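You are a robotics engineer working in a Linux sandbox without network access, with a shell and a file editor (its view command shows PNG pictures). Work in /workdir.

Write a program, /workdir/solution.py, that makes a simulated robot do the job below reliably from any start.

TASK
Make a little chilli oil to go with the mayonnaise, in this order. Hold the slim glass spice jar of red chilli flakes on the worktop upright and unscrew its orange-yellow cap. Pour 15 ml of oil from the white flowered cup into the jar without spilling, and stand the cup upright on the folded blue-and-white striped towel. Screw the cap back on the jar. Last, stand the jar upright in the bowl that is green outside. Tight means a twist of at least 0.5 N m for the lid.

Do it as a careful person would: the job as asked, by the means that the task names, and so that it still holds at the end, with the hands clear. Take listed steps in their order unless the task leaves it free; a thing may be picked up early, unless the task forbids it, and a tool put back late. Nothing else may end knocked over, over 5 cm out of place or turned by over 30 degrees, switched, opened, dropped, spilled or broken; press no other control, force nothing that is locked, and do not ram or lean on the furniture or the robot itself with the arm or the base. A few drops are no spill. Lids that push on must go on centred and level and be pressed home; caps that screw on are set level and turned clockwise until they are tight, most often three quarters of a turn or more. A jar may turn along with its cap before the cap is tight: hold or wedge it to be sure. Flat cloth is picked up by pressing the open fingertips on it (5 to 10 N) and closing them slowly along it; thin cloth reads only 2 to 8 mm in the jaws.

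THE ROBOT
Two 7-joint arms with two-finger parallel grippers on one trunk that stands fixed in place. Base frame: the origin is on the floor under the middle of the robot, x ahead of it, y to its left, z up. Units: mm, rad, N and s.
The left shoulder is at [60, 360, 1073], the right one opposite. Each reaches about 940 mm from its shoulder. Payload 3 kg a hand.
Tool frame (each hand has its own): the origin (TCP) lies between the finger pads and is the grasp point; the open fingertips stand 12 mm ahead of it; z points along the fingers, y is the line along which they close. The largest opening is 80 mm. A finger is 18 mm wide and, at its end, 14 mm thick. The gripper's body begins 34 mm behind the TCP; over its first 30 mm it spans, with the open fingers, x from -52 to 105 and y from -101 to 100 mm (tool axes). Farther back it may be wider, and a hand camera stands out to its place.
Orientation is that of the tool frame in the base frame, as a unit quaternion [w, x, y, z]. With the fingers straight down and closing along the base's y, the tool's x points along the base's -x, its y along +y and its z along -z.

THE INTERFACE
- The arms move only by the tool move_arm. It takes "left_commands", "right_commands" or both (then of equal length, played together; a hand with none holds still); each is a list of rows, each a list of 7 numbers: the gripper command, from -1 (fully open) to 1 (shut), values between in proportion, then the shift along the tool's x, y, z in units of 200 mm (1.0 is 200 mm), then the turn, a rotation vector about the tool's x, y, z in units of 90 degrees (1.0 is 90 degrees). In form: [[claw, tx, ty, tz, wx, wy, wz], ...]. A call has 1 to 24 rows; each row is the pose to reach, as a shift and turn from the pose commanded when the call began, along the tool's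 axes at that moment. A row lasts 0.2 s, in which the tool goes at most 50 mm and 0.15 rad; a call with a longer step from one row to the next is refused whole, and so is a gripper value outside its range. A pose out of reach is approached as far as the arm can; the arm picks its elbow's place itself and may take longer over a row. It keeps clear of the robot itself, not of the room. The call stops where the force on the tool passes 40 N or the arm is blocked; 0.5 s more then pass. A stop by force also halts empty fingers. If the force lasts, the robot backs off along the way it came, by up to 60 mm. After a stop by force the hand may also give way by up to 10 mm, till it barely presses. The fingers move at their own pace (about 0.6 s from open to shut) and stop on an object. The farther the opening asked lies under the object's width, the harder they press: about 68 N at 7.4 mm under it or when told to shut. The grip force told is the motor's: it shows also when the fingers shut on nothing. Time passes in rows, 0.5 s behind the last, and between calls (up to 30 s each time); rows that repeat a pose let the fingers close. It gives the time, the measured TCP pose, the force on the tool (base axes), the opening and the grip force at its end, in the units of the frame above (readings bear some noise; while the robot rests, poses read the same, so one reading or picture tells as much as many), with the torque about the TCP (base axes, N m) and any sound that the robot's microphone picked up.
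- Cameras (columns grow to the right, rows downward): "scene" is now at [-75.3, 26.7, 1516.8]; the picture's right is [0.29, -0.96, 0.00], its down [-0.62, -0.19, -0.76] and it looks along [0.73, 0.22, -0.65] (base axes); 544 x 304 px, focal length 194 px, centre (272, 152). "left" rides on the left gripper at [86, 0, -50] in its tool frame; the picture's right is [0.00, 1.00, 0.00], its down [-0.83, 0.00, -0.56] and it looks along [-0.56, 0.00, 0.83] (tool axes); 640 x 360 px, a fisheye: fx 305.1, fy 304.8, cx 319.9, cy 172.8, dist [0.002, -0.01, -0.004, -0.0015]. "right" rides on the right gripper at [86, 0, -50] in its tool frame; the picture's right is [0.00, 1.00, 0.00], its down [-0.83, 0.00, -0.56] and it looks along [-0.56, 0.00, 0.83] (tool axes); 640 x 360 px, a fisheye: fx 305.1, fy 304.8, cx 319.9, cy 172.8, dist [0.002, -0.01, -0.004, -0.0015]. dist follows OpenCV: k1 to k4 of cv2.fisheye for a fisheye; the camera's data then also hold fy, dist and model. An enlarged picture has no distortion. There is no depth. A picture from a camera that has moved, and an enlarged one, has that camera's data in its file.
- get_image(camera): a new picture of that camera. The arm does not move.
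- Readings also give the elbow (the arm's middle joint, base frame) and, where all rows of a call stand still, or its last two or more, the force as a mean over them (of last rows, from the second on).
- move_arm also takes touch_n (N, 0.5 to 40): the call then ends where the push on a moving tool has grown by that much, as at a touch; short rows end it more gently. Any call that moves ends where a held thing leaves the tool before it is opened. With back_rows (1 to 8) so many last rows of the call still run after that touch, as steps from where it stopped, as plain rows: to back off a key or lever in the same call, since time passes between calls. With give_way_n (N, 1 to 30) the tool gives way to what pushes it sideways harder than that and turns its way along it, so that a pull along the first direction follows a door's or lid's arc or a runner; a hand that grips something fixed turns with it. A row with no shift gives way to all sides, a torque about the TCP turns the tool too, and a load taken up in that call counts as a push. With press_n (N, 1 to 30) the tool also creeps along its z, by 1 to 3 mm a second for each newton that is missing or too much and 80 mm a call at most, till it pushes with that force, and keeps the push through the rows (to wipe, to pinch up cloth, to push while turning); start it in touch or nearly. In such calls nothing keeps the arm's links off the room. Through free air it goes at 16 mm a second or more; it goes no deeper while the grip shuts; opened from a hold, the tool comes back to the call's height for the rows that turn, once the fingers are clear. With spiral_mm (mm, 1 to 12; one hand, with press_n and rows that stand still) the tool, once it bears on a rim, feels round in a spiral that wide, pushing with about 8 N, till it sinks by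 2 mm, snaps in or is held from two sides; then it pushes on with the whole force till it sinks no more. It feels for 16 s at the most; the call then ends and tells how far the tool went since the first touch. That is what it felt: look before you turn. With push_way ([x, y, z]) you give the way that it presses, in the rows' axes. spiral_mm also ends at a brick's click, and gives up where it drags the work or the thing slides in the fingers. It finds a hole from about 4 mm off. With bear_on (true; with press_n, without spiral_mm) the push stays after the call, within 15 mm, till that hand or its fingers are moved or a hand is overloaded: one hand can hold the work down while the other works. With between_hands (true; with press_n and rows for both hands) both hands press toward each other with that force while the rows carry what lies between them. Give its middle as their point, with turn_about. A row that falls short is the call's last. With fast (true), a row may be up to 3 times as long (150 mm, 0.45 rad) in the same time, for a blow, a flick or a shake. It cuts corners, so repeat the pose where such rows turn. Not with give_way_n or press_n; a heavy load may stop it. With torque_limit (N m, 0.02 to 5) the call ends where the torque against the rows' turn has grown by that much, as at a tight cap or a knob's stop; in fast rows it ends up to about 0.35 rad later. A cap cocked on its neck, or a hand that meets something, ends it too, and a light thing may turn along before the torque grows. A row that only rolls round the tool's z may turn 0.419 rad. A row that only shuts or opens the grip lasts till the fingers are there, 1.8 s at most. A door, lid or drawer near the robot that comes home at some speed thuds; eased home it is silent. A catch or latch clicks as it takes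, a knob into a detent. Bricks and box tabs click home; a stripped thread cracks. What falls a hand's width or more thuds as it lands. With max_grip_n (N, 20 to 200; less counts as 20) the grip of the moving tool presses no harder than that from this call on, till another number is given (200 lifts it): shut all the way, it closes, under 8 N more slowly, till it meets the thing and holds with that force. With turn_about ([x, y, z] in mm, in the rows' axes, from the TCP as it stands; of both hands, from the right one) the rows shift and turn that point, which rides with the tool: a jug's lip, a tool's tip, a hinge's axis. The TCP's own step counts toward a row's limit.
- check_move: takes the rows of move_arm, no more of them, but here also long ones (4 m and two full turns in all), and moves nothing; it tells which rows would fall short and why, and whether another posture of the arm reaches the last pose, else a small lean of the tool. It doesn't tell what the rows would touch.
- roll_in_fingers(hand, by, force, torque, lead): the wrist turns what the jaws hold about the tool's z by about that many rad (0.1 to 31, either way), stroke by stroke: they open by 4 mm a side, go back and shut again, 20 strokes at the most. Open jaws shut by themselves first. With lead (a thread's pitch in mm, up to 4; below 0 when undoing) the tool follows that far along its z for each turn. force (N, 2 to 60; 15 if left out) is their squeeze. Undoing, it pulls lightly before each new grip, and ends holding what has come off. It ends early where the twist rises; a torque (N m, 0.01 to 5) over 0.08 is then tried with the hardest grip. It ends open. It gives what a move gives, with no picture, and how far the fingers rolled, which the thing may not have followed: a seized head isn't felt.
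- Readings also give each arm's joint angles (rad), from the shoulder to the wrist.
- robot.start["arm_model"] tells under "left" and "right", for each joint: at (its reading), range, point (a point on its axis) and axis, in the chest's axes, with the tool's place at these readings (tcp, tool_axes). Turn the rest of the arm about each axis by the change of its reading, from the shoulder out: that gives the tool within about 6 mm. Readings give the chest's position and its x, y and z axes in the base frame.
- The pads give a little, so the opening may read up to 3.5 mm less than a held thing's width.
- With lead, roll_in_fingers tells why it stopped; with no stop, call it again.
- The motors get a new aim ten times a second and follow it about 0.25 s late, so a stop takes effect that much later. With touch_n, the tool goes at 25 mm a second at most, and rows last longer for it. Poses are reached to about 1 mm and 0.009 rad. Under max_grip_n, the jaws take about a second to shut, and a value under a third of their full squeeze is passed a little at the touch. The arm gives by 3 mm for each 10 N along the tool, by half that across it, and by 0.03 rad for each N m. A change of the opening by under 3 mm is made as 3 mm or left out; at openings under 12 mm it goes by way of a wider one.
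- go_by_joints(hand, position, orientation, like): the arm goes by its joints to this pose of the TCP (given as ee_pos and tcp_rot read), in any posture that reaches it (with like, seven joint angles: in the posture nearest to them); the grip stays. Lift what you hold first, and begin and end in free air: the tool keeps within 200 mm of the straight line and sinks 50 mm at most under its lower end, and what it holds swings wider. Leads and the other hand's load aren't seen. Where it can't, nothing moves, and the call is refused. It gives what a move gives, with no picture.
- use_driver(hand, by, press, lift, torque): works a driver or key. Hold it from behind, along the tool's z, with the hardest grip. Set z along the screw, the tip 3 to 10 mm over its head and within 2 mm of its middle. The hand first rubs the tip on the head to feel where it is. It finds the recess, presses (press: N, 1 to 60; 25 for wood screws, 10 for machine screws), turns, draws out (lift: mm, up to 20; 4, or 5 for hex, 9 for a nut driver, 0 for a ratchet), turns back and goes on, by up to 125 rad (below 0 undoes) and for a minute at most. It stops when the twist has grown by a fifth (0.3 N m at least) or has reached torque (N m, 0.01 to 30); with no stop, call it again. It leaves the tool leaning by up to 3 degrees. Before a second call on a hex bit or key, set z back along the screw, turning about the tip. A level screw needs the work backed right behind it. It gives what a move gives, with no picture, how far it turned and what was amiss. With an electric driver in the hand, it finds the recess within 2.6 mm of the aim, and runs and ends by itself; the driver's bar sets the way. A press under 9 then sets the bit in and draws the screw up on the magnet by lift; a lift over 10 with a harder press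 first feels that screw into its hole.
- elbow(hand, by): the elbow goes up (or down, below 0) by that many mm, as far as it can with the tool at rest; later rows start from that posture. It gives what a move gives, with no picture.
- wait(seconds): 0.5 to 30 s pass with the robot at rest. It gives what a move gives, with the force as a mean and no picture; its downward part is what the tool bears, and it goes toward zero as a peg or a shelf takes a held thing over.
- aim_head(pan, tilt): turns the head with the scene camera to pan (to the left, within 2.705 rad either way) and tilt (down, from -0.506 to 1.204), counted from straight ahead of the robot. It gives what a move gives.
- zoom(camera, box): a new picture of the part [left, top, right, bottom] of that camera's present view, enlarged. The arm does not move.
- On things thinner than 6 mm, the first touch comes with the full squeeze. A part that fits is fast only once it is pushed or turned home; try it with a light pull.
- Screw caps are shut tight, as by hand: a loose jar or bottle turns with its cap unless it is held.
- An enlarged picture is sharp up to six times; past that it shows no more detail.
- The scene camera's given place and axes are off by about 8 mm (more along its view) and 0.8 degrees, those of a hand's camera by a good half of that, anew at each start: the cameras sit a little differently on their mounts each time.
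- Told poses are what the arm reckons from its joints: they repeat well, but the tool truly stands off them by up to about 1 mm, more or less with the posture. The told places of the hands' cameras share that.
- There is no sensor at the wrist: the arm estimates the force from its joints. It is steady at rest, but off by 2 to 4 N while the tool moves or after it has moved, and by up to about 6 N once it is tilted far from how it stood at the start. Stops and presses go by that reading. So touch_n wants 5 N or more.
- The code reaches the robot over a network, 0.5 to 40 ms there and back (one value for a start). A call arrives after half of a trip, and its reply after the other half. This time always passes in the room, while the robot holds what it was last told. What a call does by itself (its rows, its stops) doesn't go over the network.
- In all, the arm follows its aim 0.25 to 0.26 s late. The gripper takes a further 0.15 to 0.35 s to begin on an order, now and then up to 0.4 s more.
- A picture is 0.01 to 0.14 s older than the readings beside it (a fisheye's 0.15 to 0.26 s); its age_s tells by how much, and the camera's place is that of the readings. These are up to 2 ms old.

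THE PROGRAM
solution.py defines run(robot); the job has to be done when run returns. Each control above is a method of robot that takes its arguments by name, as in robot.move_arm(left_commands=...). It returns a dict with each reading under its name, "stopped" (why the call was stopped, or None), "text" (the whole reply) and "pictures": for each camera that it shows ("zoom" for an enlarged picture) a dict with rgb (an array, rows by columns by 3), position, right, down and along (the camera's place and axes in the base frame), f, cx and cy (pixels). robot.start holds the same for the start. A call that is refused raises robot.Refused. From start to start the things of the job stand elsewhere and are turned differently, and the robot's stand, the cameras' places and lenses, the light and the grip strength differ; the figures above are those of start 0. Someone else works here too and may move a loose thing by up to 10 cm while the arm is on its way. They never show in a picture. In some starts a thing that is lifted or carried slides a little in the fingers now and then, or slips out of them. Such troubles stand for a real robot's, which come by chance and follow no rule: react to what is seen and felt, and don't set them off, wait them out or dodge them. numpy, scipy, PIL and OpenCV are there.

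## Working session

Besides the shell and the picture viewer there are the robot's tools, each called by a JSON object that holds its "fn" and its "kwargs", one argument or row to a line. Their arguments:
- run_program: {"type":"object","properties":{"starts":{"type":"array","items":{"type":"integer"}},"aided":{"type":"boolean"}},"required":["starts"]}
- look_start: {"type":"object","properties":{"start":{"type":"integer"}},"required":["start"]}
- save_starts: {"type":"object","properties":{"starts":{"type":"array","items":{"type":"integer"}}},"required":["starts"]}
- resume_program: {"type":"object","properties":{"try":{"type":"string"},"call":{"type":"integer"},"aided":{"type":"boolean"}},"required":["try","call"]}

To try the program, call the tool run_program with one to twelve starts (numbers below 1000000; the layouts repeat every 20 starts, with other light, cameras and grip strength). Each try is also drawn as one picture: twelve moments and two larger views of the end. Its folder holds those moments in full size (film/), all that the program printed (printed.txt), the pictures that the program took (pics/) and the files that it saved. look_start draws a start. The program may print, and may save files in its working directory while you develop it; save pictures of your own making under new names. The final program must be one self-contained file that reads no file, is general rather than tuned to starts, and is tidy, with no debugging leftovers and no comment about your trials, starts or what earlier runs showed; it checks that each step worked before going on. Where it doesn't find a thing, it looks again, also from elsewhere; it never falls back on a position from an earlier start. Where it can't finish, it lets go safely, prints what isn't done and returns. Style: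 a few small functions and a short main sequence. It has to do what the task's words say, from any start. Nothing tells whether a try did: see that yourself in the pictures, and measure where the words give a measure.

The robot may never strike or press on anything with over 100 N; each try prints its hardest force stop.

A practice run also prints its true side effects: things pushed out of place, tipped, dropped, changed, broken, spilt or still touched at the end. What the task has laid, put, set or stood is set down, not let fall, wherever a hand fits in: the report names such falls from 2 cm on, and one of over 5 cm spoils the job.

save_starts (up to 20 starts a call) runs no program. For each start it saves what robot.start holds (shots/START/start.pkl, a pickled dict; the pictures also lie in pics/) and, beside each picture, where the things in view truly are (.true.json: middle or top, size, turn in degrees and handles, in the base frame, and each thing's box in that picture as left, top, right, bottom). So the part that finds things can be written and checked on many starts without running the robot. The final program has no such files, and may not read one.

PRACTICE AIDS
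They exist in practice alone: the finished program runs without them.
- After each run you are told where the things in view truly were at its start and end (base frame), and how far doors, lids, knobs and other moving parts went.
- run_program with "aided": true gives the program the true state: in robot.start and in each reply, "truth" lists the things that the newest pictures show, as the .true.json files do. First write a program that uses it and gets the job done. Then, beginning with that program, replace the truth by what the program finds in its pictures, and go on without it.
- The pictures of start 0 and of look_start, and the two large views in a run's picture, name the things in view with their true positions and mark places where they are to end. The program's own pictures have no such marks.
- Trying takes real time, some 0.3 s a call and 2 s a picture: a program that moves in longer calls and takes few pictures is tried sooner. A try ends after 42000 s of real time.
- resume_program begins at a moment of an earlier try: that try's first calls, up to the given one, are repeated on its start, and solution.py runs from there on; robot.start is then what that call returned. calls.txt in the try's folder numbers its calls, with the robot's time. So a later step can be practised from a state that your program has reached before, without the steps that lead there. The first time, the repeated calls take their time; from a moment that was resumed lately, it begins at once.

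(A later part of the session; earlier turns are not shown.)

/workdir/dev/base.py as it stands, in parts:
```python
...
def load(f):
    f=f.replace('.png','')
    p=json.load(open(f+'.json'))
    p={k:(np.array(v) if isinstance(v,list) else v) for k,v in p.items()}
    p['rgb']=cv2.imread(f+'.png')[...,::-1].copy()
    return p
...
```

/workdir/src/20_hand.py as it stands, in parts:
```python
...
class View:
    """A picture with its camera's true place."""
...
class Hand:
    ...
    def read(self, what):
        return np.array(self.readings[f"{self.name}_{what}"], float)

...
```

```bash
cd /workdir && cat src/10_core.py src/20_hand.py dev/t_collect.py dev/build.sh && ls runs | tail -30
```

```text
"""Chilli oil: open the spice jar, pour 15 ml of oil into it, shut it and stand it in the bowl.

Lengths are in mm, angles in degrees. A hand's attitude is given by its yaw (the bearing of its
camera side) and its lean about the closing line: 0 is straight down, positive lifts the camera.
"""
import cv2
import numpy as np
from scipy import ndimage
from scipy.optimize import least_squares
from scipy.spatial.transform import Rotation

TOP = 900.0                     # height of the worktop
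UP = np.array([0.0, 0.0, 1.0])


class Trouble(Exception):
    """A step could not be done."""


# ---------------------------------------------------------------- geometry

def heading(angle):
    angle = np.radians(angle)
    return np.stack([np.cos(angle), np.sin(angle), np.zeros_like(angle)], -1)


def bearing(v):
    return np.degrees(np.arctan2(v[1], v[0]))


def wrap(angle):
    return (angle + 180) % 360 - 180


def at(place, z):
    return np.array([place[0], place[1], z], float)


def apart(a, b):
    return np.hypot(a[0] - b[0], a[1] - b[1])


def attitude(yaw, lean):
    c, s = np.cos(np.radians(lean)), np.sin(np.radians(lean))
    x, z = c * heading(yaw) + s * UP, s * heading(yaw) - c * UP
    return np.column_stack([x, np.cross(z, x), z])


def ring(radius, z=0.0, n=72):
    return radius * heading(np.arange(n) * 360 / n) + z * UP


# ---------------------------------------------------------------- pictures

class View:
    """A picture with its camera's true place."""

    def __init__(self, picture, shift=0.0):
        self.rgb = picture["rgb"]
        self.origin = np.asarray(picture["position"]) + shift
        self.axes = np.column_stack([picture[k] for k in ("right", "down", "along")])
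        self.focal = np.array([picture["f"], picture.get("fy", picture["f"])])
        self.centre = np.array([picture["cx"], picture["cy"]])
        self.dist = picture["dist"] if picture.get("model") == "fisheye" else None
        self.size = np.array(self.rgb.shape[1::-1])

    def stretch(self, angle):
        return 1 + sum(k * angle ** (2 * i + 2) for i, k in enumerate(self.dist))

    def pixels(self, points):
        v = (np.asarray(points) - self.origin) @ self.axes
        if self.dist is None:
            return self.centre + self.focal * v[..., :2] / np.maximum(v[..., 2:], 1e-3)
        r = np.maximum(np.linalg.norm(v[..., :2], axis=-1, keepdims=True), 1e-9)
        angle = np.minimum(np.arctan2(r, v[..., 2:]), 1.3)
        return self.centre + self.focal * v[..., :2] / r * angle * self.stretch(angle)

    def rays(self, pixels):
        v = (np.asarray(pixels) - self.centre) / self.focal
        r = np.maximum(np.linalg.norm(v, axis=-1, keepdims=True), 1e-9)
        angle = np.arctan(r) if self.dist is None else r / self.stretch(r / self.stretch(r))
        return np.concatenate([v / r * np.sin(angle), np.cos(angle)], -1) @ self.axes.T

    def on_level(self, pixels, z):
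        rays = self.rays(pixels)
        return self.origin + rays * (z - self.origin[2]) / np.minimum(rays[..., 2:], -1e-3)

    def sample(self, image, points):
        """The image's values where these points show; NaN outside the picture."""
        uv = self.pixels(points).astype(np.float32)
        uv[np.linalg.norm(uv - self.centre, axis=-1) > (315 if self.dist is not None else 1e5)] = -9
        flat = uv.reshape(-1, uv.shape[-2], 2)
        got = cv2.remap(image.astype(np.float32), flat, None, cv2.INTER_LINEAR, borderValue=[np.nan] * 3)
        return got.reshape(uv.shape[:-1] + image.shape[2:])


# ---------------------------------------------------------------- the hands

class Hand:
    """One arm with its gripper and camera."""

    def __init__(self, robot, name, readings):
        self.robot, self.name, self.readings = robot, name, readings
        self.shoulder = np.array([60.0, 360.0 if name == "left" else -360.0, 1073.0])
        self.claw = -1.0
        self.yaw = 180.0
        self.lens = np.zeros(3)     # how far the camera sits from its nominal place, in tool axes
        self.wide = View(readings["pictures"][name])
        self.mount = self.axes.T @ (self.wide.origin - self.place)
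        self.mount_axes = self.axes.T @ self.wide.axes

    def call(self, tool, **arguments):
        reply = getattr(self.robot, tool)(**arguments)
        self.readings.update(reply)
        return reply

    def read(self, what):
        return np.array(self.readings[f"{self.name}_{what}"], float)

    @property
    def place(self):
        return self.read("ee_pos")

    @property
    def axes(self):
        return Rotation.from_quat(np.roll(self.read("tcp_rot"), -1)).as_matrix()

    @property
    def angles(self):
        """Yaw, counted on from the last one so that the wrist never winds up, and lean."""
        x, y, z = self.axes.T
        self.yaw += wrap(bearing(y) + 90 - self.yaw)
        return self.yaw, np.degrees(np.arctan2(x[2], -z[2]))

    def reaches(self, place, yaw, lean):
        wrist = place + attitude(yaw, lean) @ [88, 0, -207] - self.shoulder
        roll = (yaw - 180 - bearing(place - self.shoulder)) * np.sign(self.shoulder[1])
        return 330 < np.linalg.norm(wrist) < 705 and -190 < roll < 105

    def move(self, place=None, yaw=None, lean=None, speed=200.0, spin=35.0, pivot=(0, 0, 0), **limits):
        """Take the pivot (a point in tool axes) straight to a place. True if nothing stopped the hand."""
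        start = np.r_[self.place + self.axes @ pivot, self.angles]
        goal = start.copy()
        for part, value in ((slice(3), place), (3, yaw), (4, lean)):
            goal[part] = goal[part] if value is None else value
        turn = np.hypot(*(goal - start)[3:])
        way = np.linalg.norm((goal - start)[:3]) + np.radians(turn) * np.linalg.norm(pivot)
        steps = int(np.ceil(5 * max(way / speed, turn / spin, 0.1)))
        marks = np.convolve(np.ones(steps), [1, 1] if steps > 2 else [1]).cumsum()
        poses = start + np.outer(marks / marks[-1], goal - start)
        for first in range(0, len(poses), 24):
            rows = [self.row(pose, pivot) for pose in poses[first:first + 24]]
            if self.call("move_arm", **{self.name + "_commands": rows}, **limits)["stopped"]:
                return False
        return True

    def row(self, pose, pivot):
        axes = attitude(*pose[3:])
        shift = self.axes.T @ (pose[:3] - axes @ pivot - self.place) / 200
        turn = Rotation.from_matrix(self.axes.T @ axes).as_rotvec(degrees=True) / 90
        return [float(v) for v in (self.claw, *shift, *turn)]

    def grip(self, opening, **limits):
        """Drive the jaws to an opening; returns the one they came to."""
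        self.claw = 1 - opening / 40
        self.call("move_arm", **{self.name + "_commands": [[self.claw, 0, 0, 0, 0, 0, 0]]}, **limits)
        return float(self.read("opening"))

    def look(self, around=None):
        """A picture; with points to look at, an enlarged one of them."""
        shift = self.axes @ self.lens
        if around is None:
            return View(self.call("get_image", camera=self.name)["pictures"][self.name], shift)
        self.wide.origin = self.place + self.axes @ (self.mount + self.lens)
        self.wide.axes = self.axes @ self.mount_axes
        uv = self.wide.pixels(around)
        low = np.clip(uv.min(0), 0, self.wide.size - 60)
        high = np.clip(uv.max(0), low + 60, self.wide.size)
        reply = self.call("zoom", camera=self.name, box=[float(v) for v in (*low, *high)])
        return View(reply["pictures"]["zoom"], shift)


import json, pickle
def run(robot):
    rd=dict(robot.start); L,R=Hand(robot,'left',rd),Hand(robot,'right',rd)
    T={t['name']:t for t in robot.start['truth']}
    c=T['flowered cup']; cup=np.array(c['centre'])-3.0*heading(c['yaw'])-12.4*heading(c['yaw']+90); hd=c['yaw']+53
    jar=np.array(T['chilli flakes jar']['centre'])
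    D={'truth':T,'cup':cup,'handle':hd,'jar':jar,'views':{}}
    def snap(n,h,around=None):
        v=h.look(around); D['views'][n]=dict(v.__dict__,tcp=h.place,tool=h.axes)
    def go(h,*a,**k):
        ok=h.move(*a,**k)
        e=np.linalg.norm(h.place-a[0])
        if not ok or e>3: print('MOVE',h.name,a,ok,e,rd['stopped'])
    go(R,[590,-190,1220],180,24); go(L,[600,230,1220],180,18)
    snap('sR',R); snap('sL',L)
    go(L,[450,400,1250],180,0)
    yaw=180+bearing(cup-R.shoulder)
    p=at(cup,1090)-10*heading(yaw)
    while not R.reaches(p,yaw,0): p=p+10*heading(yaw)
    go(R,p,yaw,0); snap('cupR',R); snap('cupRz',R,at(cup,985)+ring(85))
    yaw=yaw+wrap(2*(hd-yaw))/2
    if R.reaches(at(cup,1015),yaw,0):
        go(R,p,yaw,0); go(R,at(cup,1015),yaw,0); snap('cupR2',R); snap('cupR2z',R,at(cup,985)+ring(55)); go(R,p,yaw,0)
    go(R,[450,-350,1250],180,0)
    yaw=180+bearing(jar-L.shoulder)
    lean=next(l for l in range(0,-60,-10) if L.reaches(at(jar,996),yaw,l) or l==-50)
    p=at(jar,1010)-70*attitude(yaw,lean)[:,2]
    go(L,p+60*heading(yaw)+[0,0,60],yaw,lean); go(L,p,yaw,lean); snap('jarL',L); snap('jarLz',L,np.r_[at(jar,1010)+ring(35),at(jar,975)+ring(35)])
    go(L,p+100*heading(yaw)+[0,0,60],yaw,lean)
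    p=at(cup,1060)+30*heading(70)
    if L.reaches(p,250,45):
        go(L,p+[0,0,60],250,45); go(L,p,250,45); snap('cupL',L); snap('cupLz',L,at(cup,985)+ring(80))
    pickle.dump(D,open('data.pkl','wb'))
    print('lean',lean)
#!/bin/bash
# usage: dev/build.sh [extra files...]  -> solution.py
cd /workdir; cat src/[0-9]*.py "$@" > solution.py; python3 -m py_compile solution.py
002_start1
003_start1
004_start1
005_start1
006_start1
007_start1
008_start0
008_start12
008_start13
008_start17
008_start18
008_start3
008_start4
008_start5
008_start7
008_start9
```

```bash
cd /workdir && cat dev/base.py dev/kin.py dev/mont.py; ls runs/008_start0 runs/008_start0/pics; nproc; free -g
```

```text
import numpy as np, cv2, pickle, os
from scipy.spatial.transform import Rotation as Rot
np.set_printoptions(precision=3, suppress=True, linewidth=200)
def unit(v):
    v=np.asarray(v,float); return v/np.linalg.norm(v)
def rot(v): return Rot.from_rotvec(v).as_matrix()
def rotvec(R): return Rot.from_matrix(R).as_rotvec()
def frame(z,x):
    z=unit(z); x=unit(np.asarray(x,float)-z*np.dot(x,z)); return np.column_stack([x,np.cross(z,x),z])
class Bot:
    def __init__(s,robot):
        s.r=robot; s.last=robot.start; s.claw={'left':-1,'right':-1}
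    def pose(s,h):
        w,x,y,z=s.last[h+'_tcp_rot']
        return np.array(s.last[h+'_ee_pos'],float),Rot.from_quat([x,y,z,w]).as_matrix()
    def call(s,name,**kw):
        r=getattr(s.r,name)(**kw)
        if 'left_ee_pos' in r: s.last=r
        return r
    def rows(s,h,p,R,step=40,turn=0.12):
        p0,R0=s.pose(h)
        d=R0.T@(np.asarray(p,float)-p0); w=rotvec(R0.T@R)
        n=int(max(1,np.ceil(np.linalg.norm(d)/step),np.ceil(np.linalg.norm(w)/turn)))
        return [[s.claw[h],*(d*k/n/200),*(w*k/n/(np.pi/2))] for k in range(1,n+1)]
    def move(s,h,p,R=None,step=40,turn=0.12,**kw):
        if R is None: R=s.pose(h)[1]
        while True:
            rows=s.rows(h,p,R,step,turn)
            r=s.call('move_arm',**{h+'_commands':[[float(v) for v in x] for x in rows[:24]]},**kw)
            if len(rows)<=24 or r['stopped']: break
        q,Q=s.pose(h)
        print(h,'move',np.round(p,1),'err',np.round(q-p,1),np.round(np.degrees(rotvec(Q@R.T)),2),'F',r[h+'_wrist_force'],'q',r[h+'_joint angles'],r['stopped'])
        return r
    def grip(s,h,c,**kw):
        s.claw[h]=c
        r=s.call('move_arm',**{h+'_commands':[[c,0,0,0,0,0,0]]},**kw)
        print(h,'grip',c,r[h+'_opening'],r[h+'_grip_force'],r[h+'_wrist_force'],r['stopped'])
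        return r
    def pic(s,c): return s.call('get_image',camera=c)['pictures'][c]
    def zoom(s,c,box): return s.call('zoom',camera=c,box=[float(b) for b in box])['pictures']['zoom']
def project(pic,P):
    d=np.asarray(P,float)-pic['position']
    x,y,z=d@pic['right'],d@pic['down'],d@pic['along']
    if pic.get('model')=='fisheye':
        r=np.hypot(x,y); t=np.arctan2(r,z); k=pic['dist']
        s=t*(1+k[0]*t**2+k[1]*t**4+k[2]*t**6+k[3]*t**8)/np.maximum(r,1e-9)
    else: s=1/z
    return np.stack([pic['cx']+pic['f']*x*s,pic['cy']+pic.get('fy',pic['f'])*y*s],-1)
def truth(r,name):
    t=r['truth']
    if isinstance(t,dict): t=t['things']
    for x in t:
        if x['name']==name: return x
def tool(az,pitch,cam_up):
    az,pitch=np.radians([az,pitch]); h=np.array([np.cos(az),np.sin(az),0]); Z=np.array([0,0,1.])
    z=h*np.cos(pitch)-Z*np.sin(pitch); x=(h*np.sin(pitch)+Z*np.cos(pitch))*(1 if cam_up else -1)
    return np.column_stack([x,np.cross(z,x),z])
def tr(b,*names):
    for n in names:
        t=truth(b.last,n) if 'truth' in b.last else None
        if t: print('   truth',n,t.get('centre'),'yaw',t.get('yaw'),'tilt',t.get('tilt'),{k:v for k,v in t.items() if k not in('name','centre','size','yaw','tilt','foot_top_z','box')})
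def rest(b,s=1.0):
    r=b.call('wait',seconds=s)
    print('   rest',*[f"{h[0]}: F{r[h+'_mean force']} M{r[h+'_moment']} o{r[h+'_opening']} g{r[h+'_grip_force']}" for h in ('left','right')],[l for l in r['text'].split('\n') if 'sound' in l or 'hear' in l])
    return r
import json
def load(f):
    f=f.replace('.png','')
    p=json.load(open(f+'.json'))
    p={k:(np.array(v) if isinstance(v,list) else v) for k,v in p.items()}
    p['rgb']=cv2.imread(f+'.png')[...,::-1].copy()
    return p
def rays(pic,uv):
    uv=np.asarray(uv,float)
    x=(uv[...,0]-pic['cx'])/pic['f']; y=(uv[...,1]-pic['cy'])/pic.get('fy',pic['f'])
    if pic.get('model')=='fisheye':
        d=np.maximum(np.hypot(x,y),1e-9); t=d.copy(); k=pic['dist']
        for _ in range(6): t=d/(1+k[0]*t**2+k[1]*t**4+k[2]*t**6+k[3]*t**8)
        x,y,z=x/d*np.sin(t),y/d*np.sin(t),np.cos(t)
    else: z=np.ones_like(x)
    v=x[...,None]*pic['right']+y[...,None]*pic['down']+z[...,None]*pic['along']
    return v/np.linalg.norm(v,axis=-1,keepdims=True)
def onplane(pic,uv,z):
    v=rays(pic,uv); return pic['position']+v*((z-pic['position'][2])/v[...,2])[...,None]
def sample(pic,P,img=None):
    u=project(pic,P).astype(np.float32)
    return cv2.remap((pic['rgb'] if img is None else img).astype(np.float32),u[...,0],u[...,1],cv2.INTER_LINEAR)
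def fitcircle(xy):
    A=np.c_[2*xy,np.ones(len(xy))]; s=np.linalg.lstsq(A,(xy**2).sum(1),rcond=None)[0]
    return s[:2],np.sqrt(s[2]+s[:2]@s[:2])
def zoomat(b,c,P,half,p=None):
    p=p or b.pic(c); u=project(p,P); H,W=p['rgb'].shape[:2]
    u=np.clip(u,[half,half],[W-half,H-half]); return b.zoom(c,[u[0]-half,u[1]-half,u[0]+half,u[1]+half])
import numpy as np, pickle
from dev.base import *
S0=pickle.load(open('/workdir/shots/0/start.pkl','rb'))
class Arm:
    def __init__(s,h,start=S0):
        m=start['arm_model'][h]; s.q0=np.array(m['at']); s.lim=np.array(m['range'])
        c=np.array(start['chest position'])
        s.P=np.array(m['point'])+c; s.A=np.array([unit(a) for a in m['axis']]); s.t=np.array(m['tcp'])+c
        s.R=np.array(m['tool_axes']).T
    def fk(s,q):
        R=np.eye(3); t=np.zeros(3); P=[];A=[]
        for i in range(7):
            P.append(R@s.P[i]+t); A.append(R@s.A[i])
            Ri=rot(s.A[i]*(q[i]-s.q0[i])); t=R@(s.P[i]-Ri@s.P[i])+t; R=R@Ri
        return R@s.t+t,R@s.R,np.array(P),np.array(A)
    def ik(s,p,R,q,n=60,w=0.3,ref=None):
        q=np.array(q,float); mid=s.lim.mean(1); half=(s.lim[:,1]-s.lim[:,0])/2
        for k in range(n):
            t,T,P,A=s.fk(q)
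            e=np.r_[(p-t)/300,rotvec(R@T.T)]
            J=np.r_[np.cross(A,t-P).T/300,A.T]
            Jp=J.T@np.linalg.inv(J@J.T+1e-3*np.eye(6))
            g=-((q-mid)/half)**5*w if ref is None else (np.array(ref)-q)*w
            dq=Jp@e+(np.eye(7)-Jp@J)@g*(k<n-6)
            q=np.clip(q+dq*min(1,0.4/np.abs(dq).max().clip(1e-9)),s.lim[:,0],s.lim[:,1])
        t,T,P,A=s.fk(q)
        return q,np.linalg.norm(p-t)+300*np.linalg.norm(rotvec(R@T.T))
    def margin(s,q): return np.minimum(q-s.lim[:,0],s.lim[:,1]-q).min()
def tool(az,pitch,cam_up):
    az,pitch=np.radians([az,pitch]); h=np.array([np.cos(az),np.sin(az),0]); Z=np.array([0,0,1.])
    z=h*np.cos(pitch)-Z*np.sin(pitch); x=(h*np.sin(pitch)+Z*np.cos(pitch))*(1 if cam_up else -1)
    return np.column_stack([x,np.cross(z,x),z])
import sys
from PIL import Image, ImageDraw
def mont(files,out,cols=3,w=None,label=True):
    ims=[Image.open(f).convert('RGB') for f in files]
    if w: ims=[i.resize((w,int(i.height*w/i.width)),Image.LANCZOS) for i in ims]
    W=max(i.width for i in ims); H=max(i.height for i in ims)
    cols=min(cols,len(ims))
    M=Image.new('RGB',(W*cols,H*((len(ims)+cols-1)//cols)))
    for k,i in enumerate(ims):
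        if label: ImageDraw.Draw(i).text((3,3),'/'.join(files[k].replace('/pics','').split('/')[-2:]),fill=(255,0,255))
        M.paste(i,((k%cols)*W,(k//cols)*H))
    M.save(out)
if __name__=='__main__':
    mont(sys.argv[3:],'/tmp/m.png',int(sys.argv[1]),int(sys.argv[2]))
runs/008_start0:
calls.txt
data.pkl
film
film.png
pics
printed.txt
solution.py

runs/008_start0/pics:
000_left.json
000_left.png
000_right.json
000_right.png
000_scene.json
000_scene.png
003_right.json
003_right.png
004_left.json
004_left.png
008_right.json
008_right.png
009_zoom.json
009_zoom.png
012_right.json
012_right.png
013_zoom.json
013_zoom.png
020_left.json
020_left.png
021_zoom.json
021_zoom.png
2
               total        used        free      shared  buff/cache   available
Mem:               3           0           3           0           0           3
Swap:              0           0           0
```

```bash
cd /workdir && ls runs/008_start3/pics | grep png | tr '\n' ' '; F=""; for s in 0 3 5 7 9 12; do F="$F runs/008_start$s/pics/003_right.png runs/008_start$s/pics/004_left.png"; done; python3 dev/mont.py 3 640 $F
```

```text
000_left.png 000_right.png 000_scene.png 003_right.png 004_left.png 008_right.png 009_zoom.png 013_right.png 014_zoom.png 020_left.png 021_zoom.png 
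```

View /tmp/m.png

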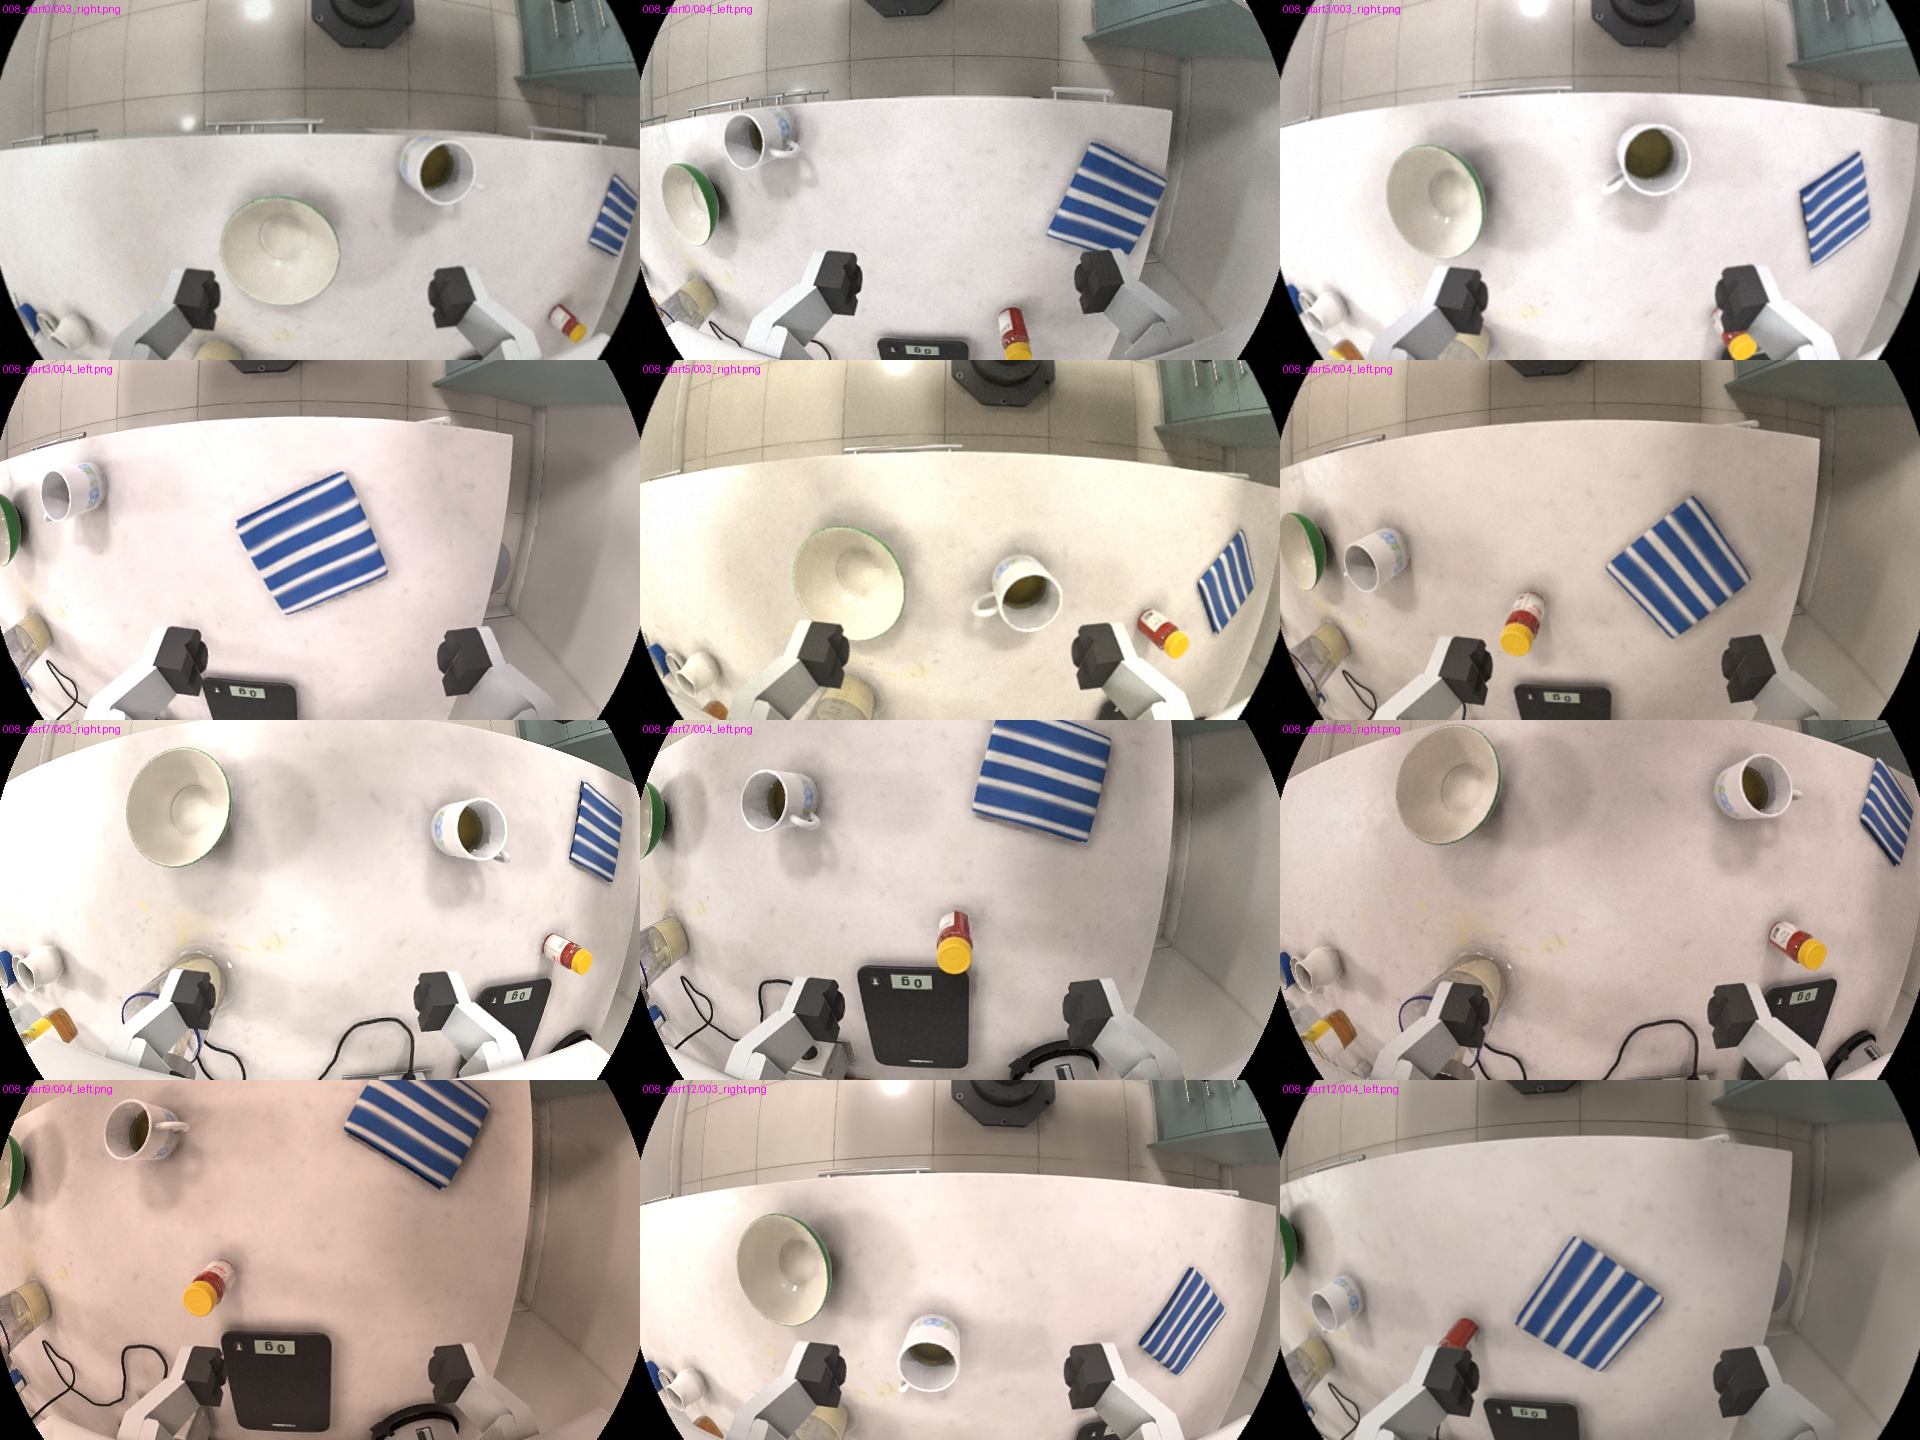

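```bash
cd /workdir && mkdir -p /tmp/v && cat > dev/ld.py <<'E'
import pickle,glob,sys,numpy as np,cv2
exec(open('/workdir/src/10_core.py').read()); exec(open('/workdir/src/20_hand.py').read())
np.set_printoptions(precision=2, suppress=True, linewidth=200)
def data(s,run='008'):
    D=pickle.load(open(f'/workdir/runs/{run}_start{s}/data.pkl','rb'))
    for k,d in D['views'].items():
        v=View.__new__(View); v.__dict__.update(d); D['views'][k]=v
    return D
S8=[0,3,4,5,7,9,12,13,17,18]
def grid(ims,cols,w=None,out='/tmp/m.png'):
    ims=[np.ascontiguousarray(i if i.ndim==3 else np.dstack([i]*3)).astype(np.uint8) for i in ims]
    if w: ims=[cv2.resize(i,(w,int(i.shape[0]*w/i.shape[1])),interpolation=cv2.INTER_AREA) for i in ims]
    H=max(i.shape[0] for i in ims); W=max(i.shape[1] for i in ims)
    M=np.zeros((H*((len(ims)+cols-1)//cols),W*cols,3),np.uint8)
    for k,i in enumerate(ims): M[k//cols*H:k//cols*H+i.shape[0],k%cols*W:k%cols*W+i.shape[1]]=i
    cv2.imwrite(out,M[...,::-1])
E
python3 - <<'E'
exec(open('dev/ld.py').read())
ims=[]
for s in [0,3,5,7,13,18]:
    D=data(s)
    for k in ['cupRz','cupR2z','jarLz']:
        ims.append(D['views'][k].rgb if k in D['views'] else np.zeros((640,640,3)))
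grid(ims,6,320)
E
```

```text
(no output)
```

View /tmp/m.png

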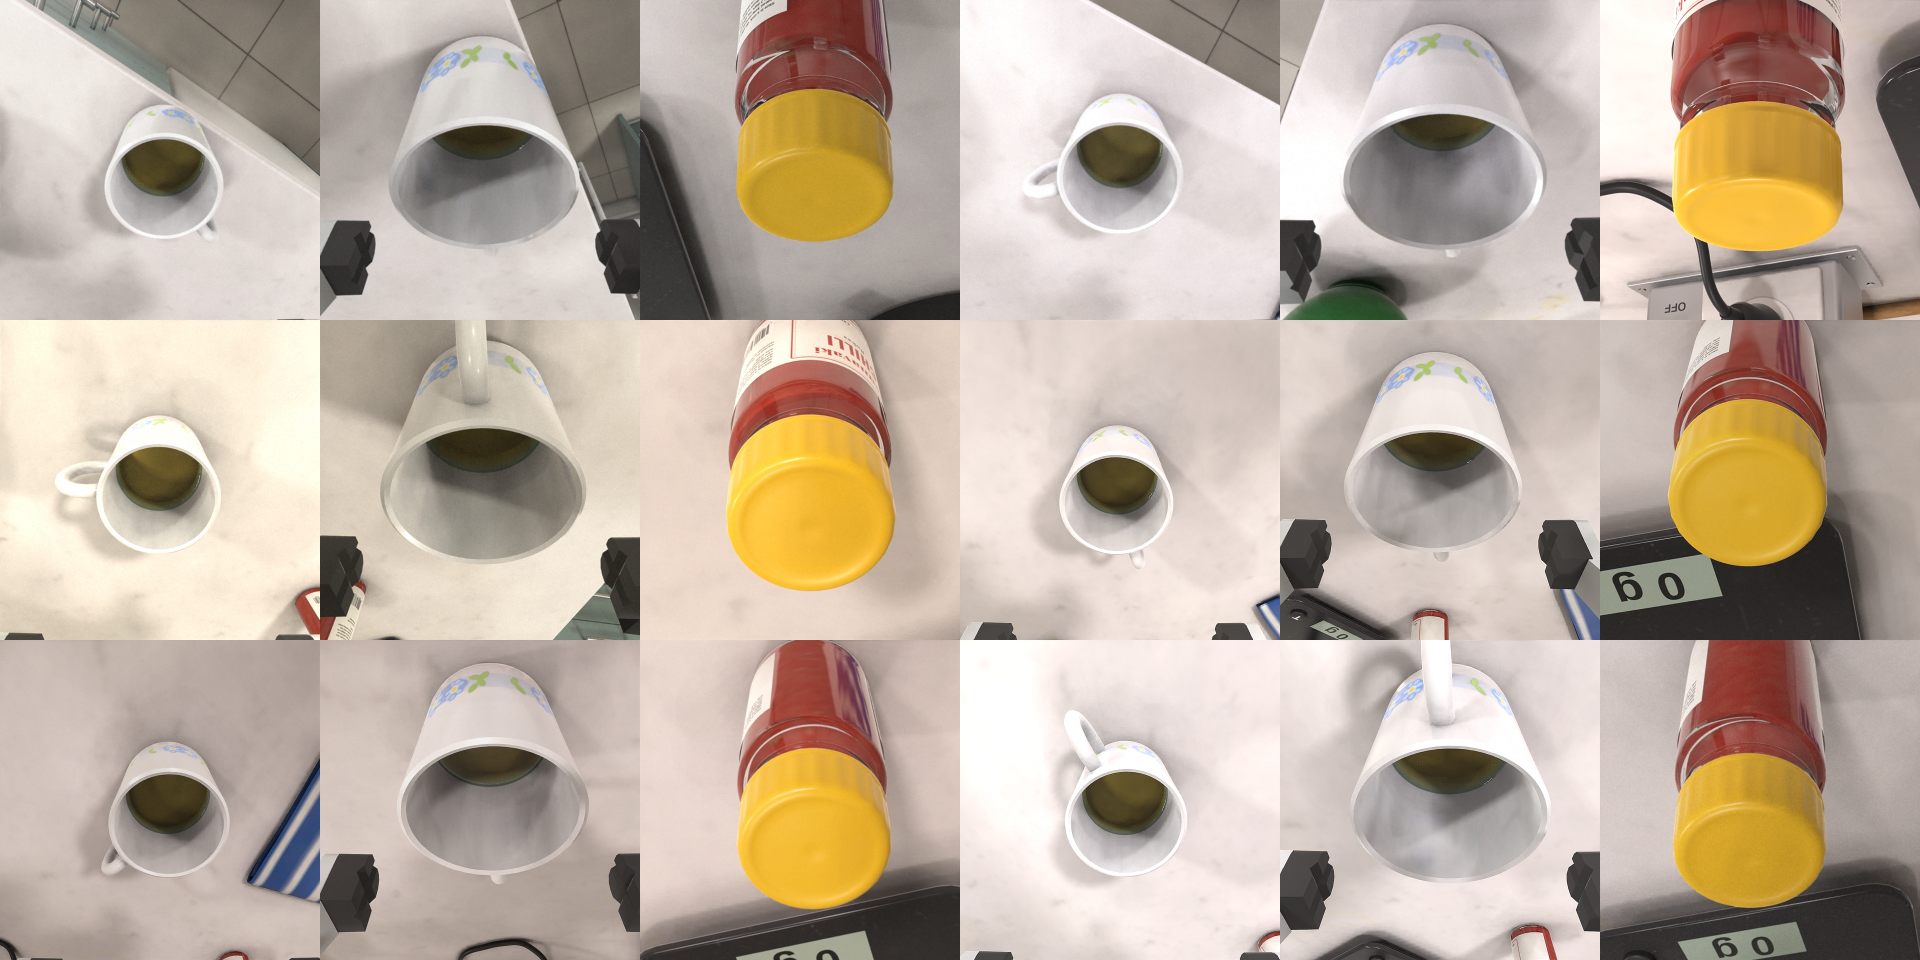

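```bash
cd /workdir && cat > dev/t_pads.py <<'E'
exec(open('dev/ld.py').read())
ims=[]
for s in S8:
    D=data(s)
    for h,names in (('left',['sL']),('right',['sR'])):
        P=[cv2.imread(f'runs/008_start{s}/pics/000_{h}.png')[...,::-1]]+[D['views'][n].rgb for n in names]
        B=np.max([p.max(2)/np.percentile(p.max(2)[:,120:520],85) for p in P],0)
        ims.append(np.clip(B[220:360,130:510]*230,0,255))
grid(ims,5)
E
python3 dev/t_pads.py
```

```text
(no output)
```

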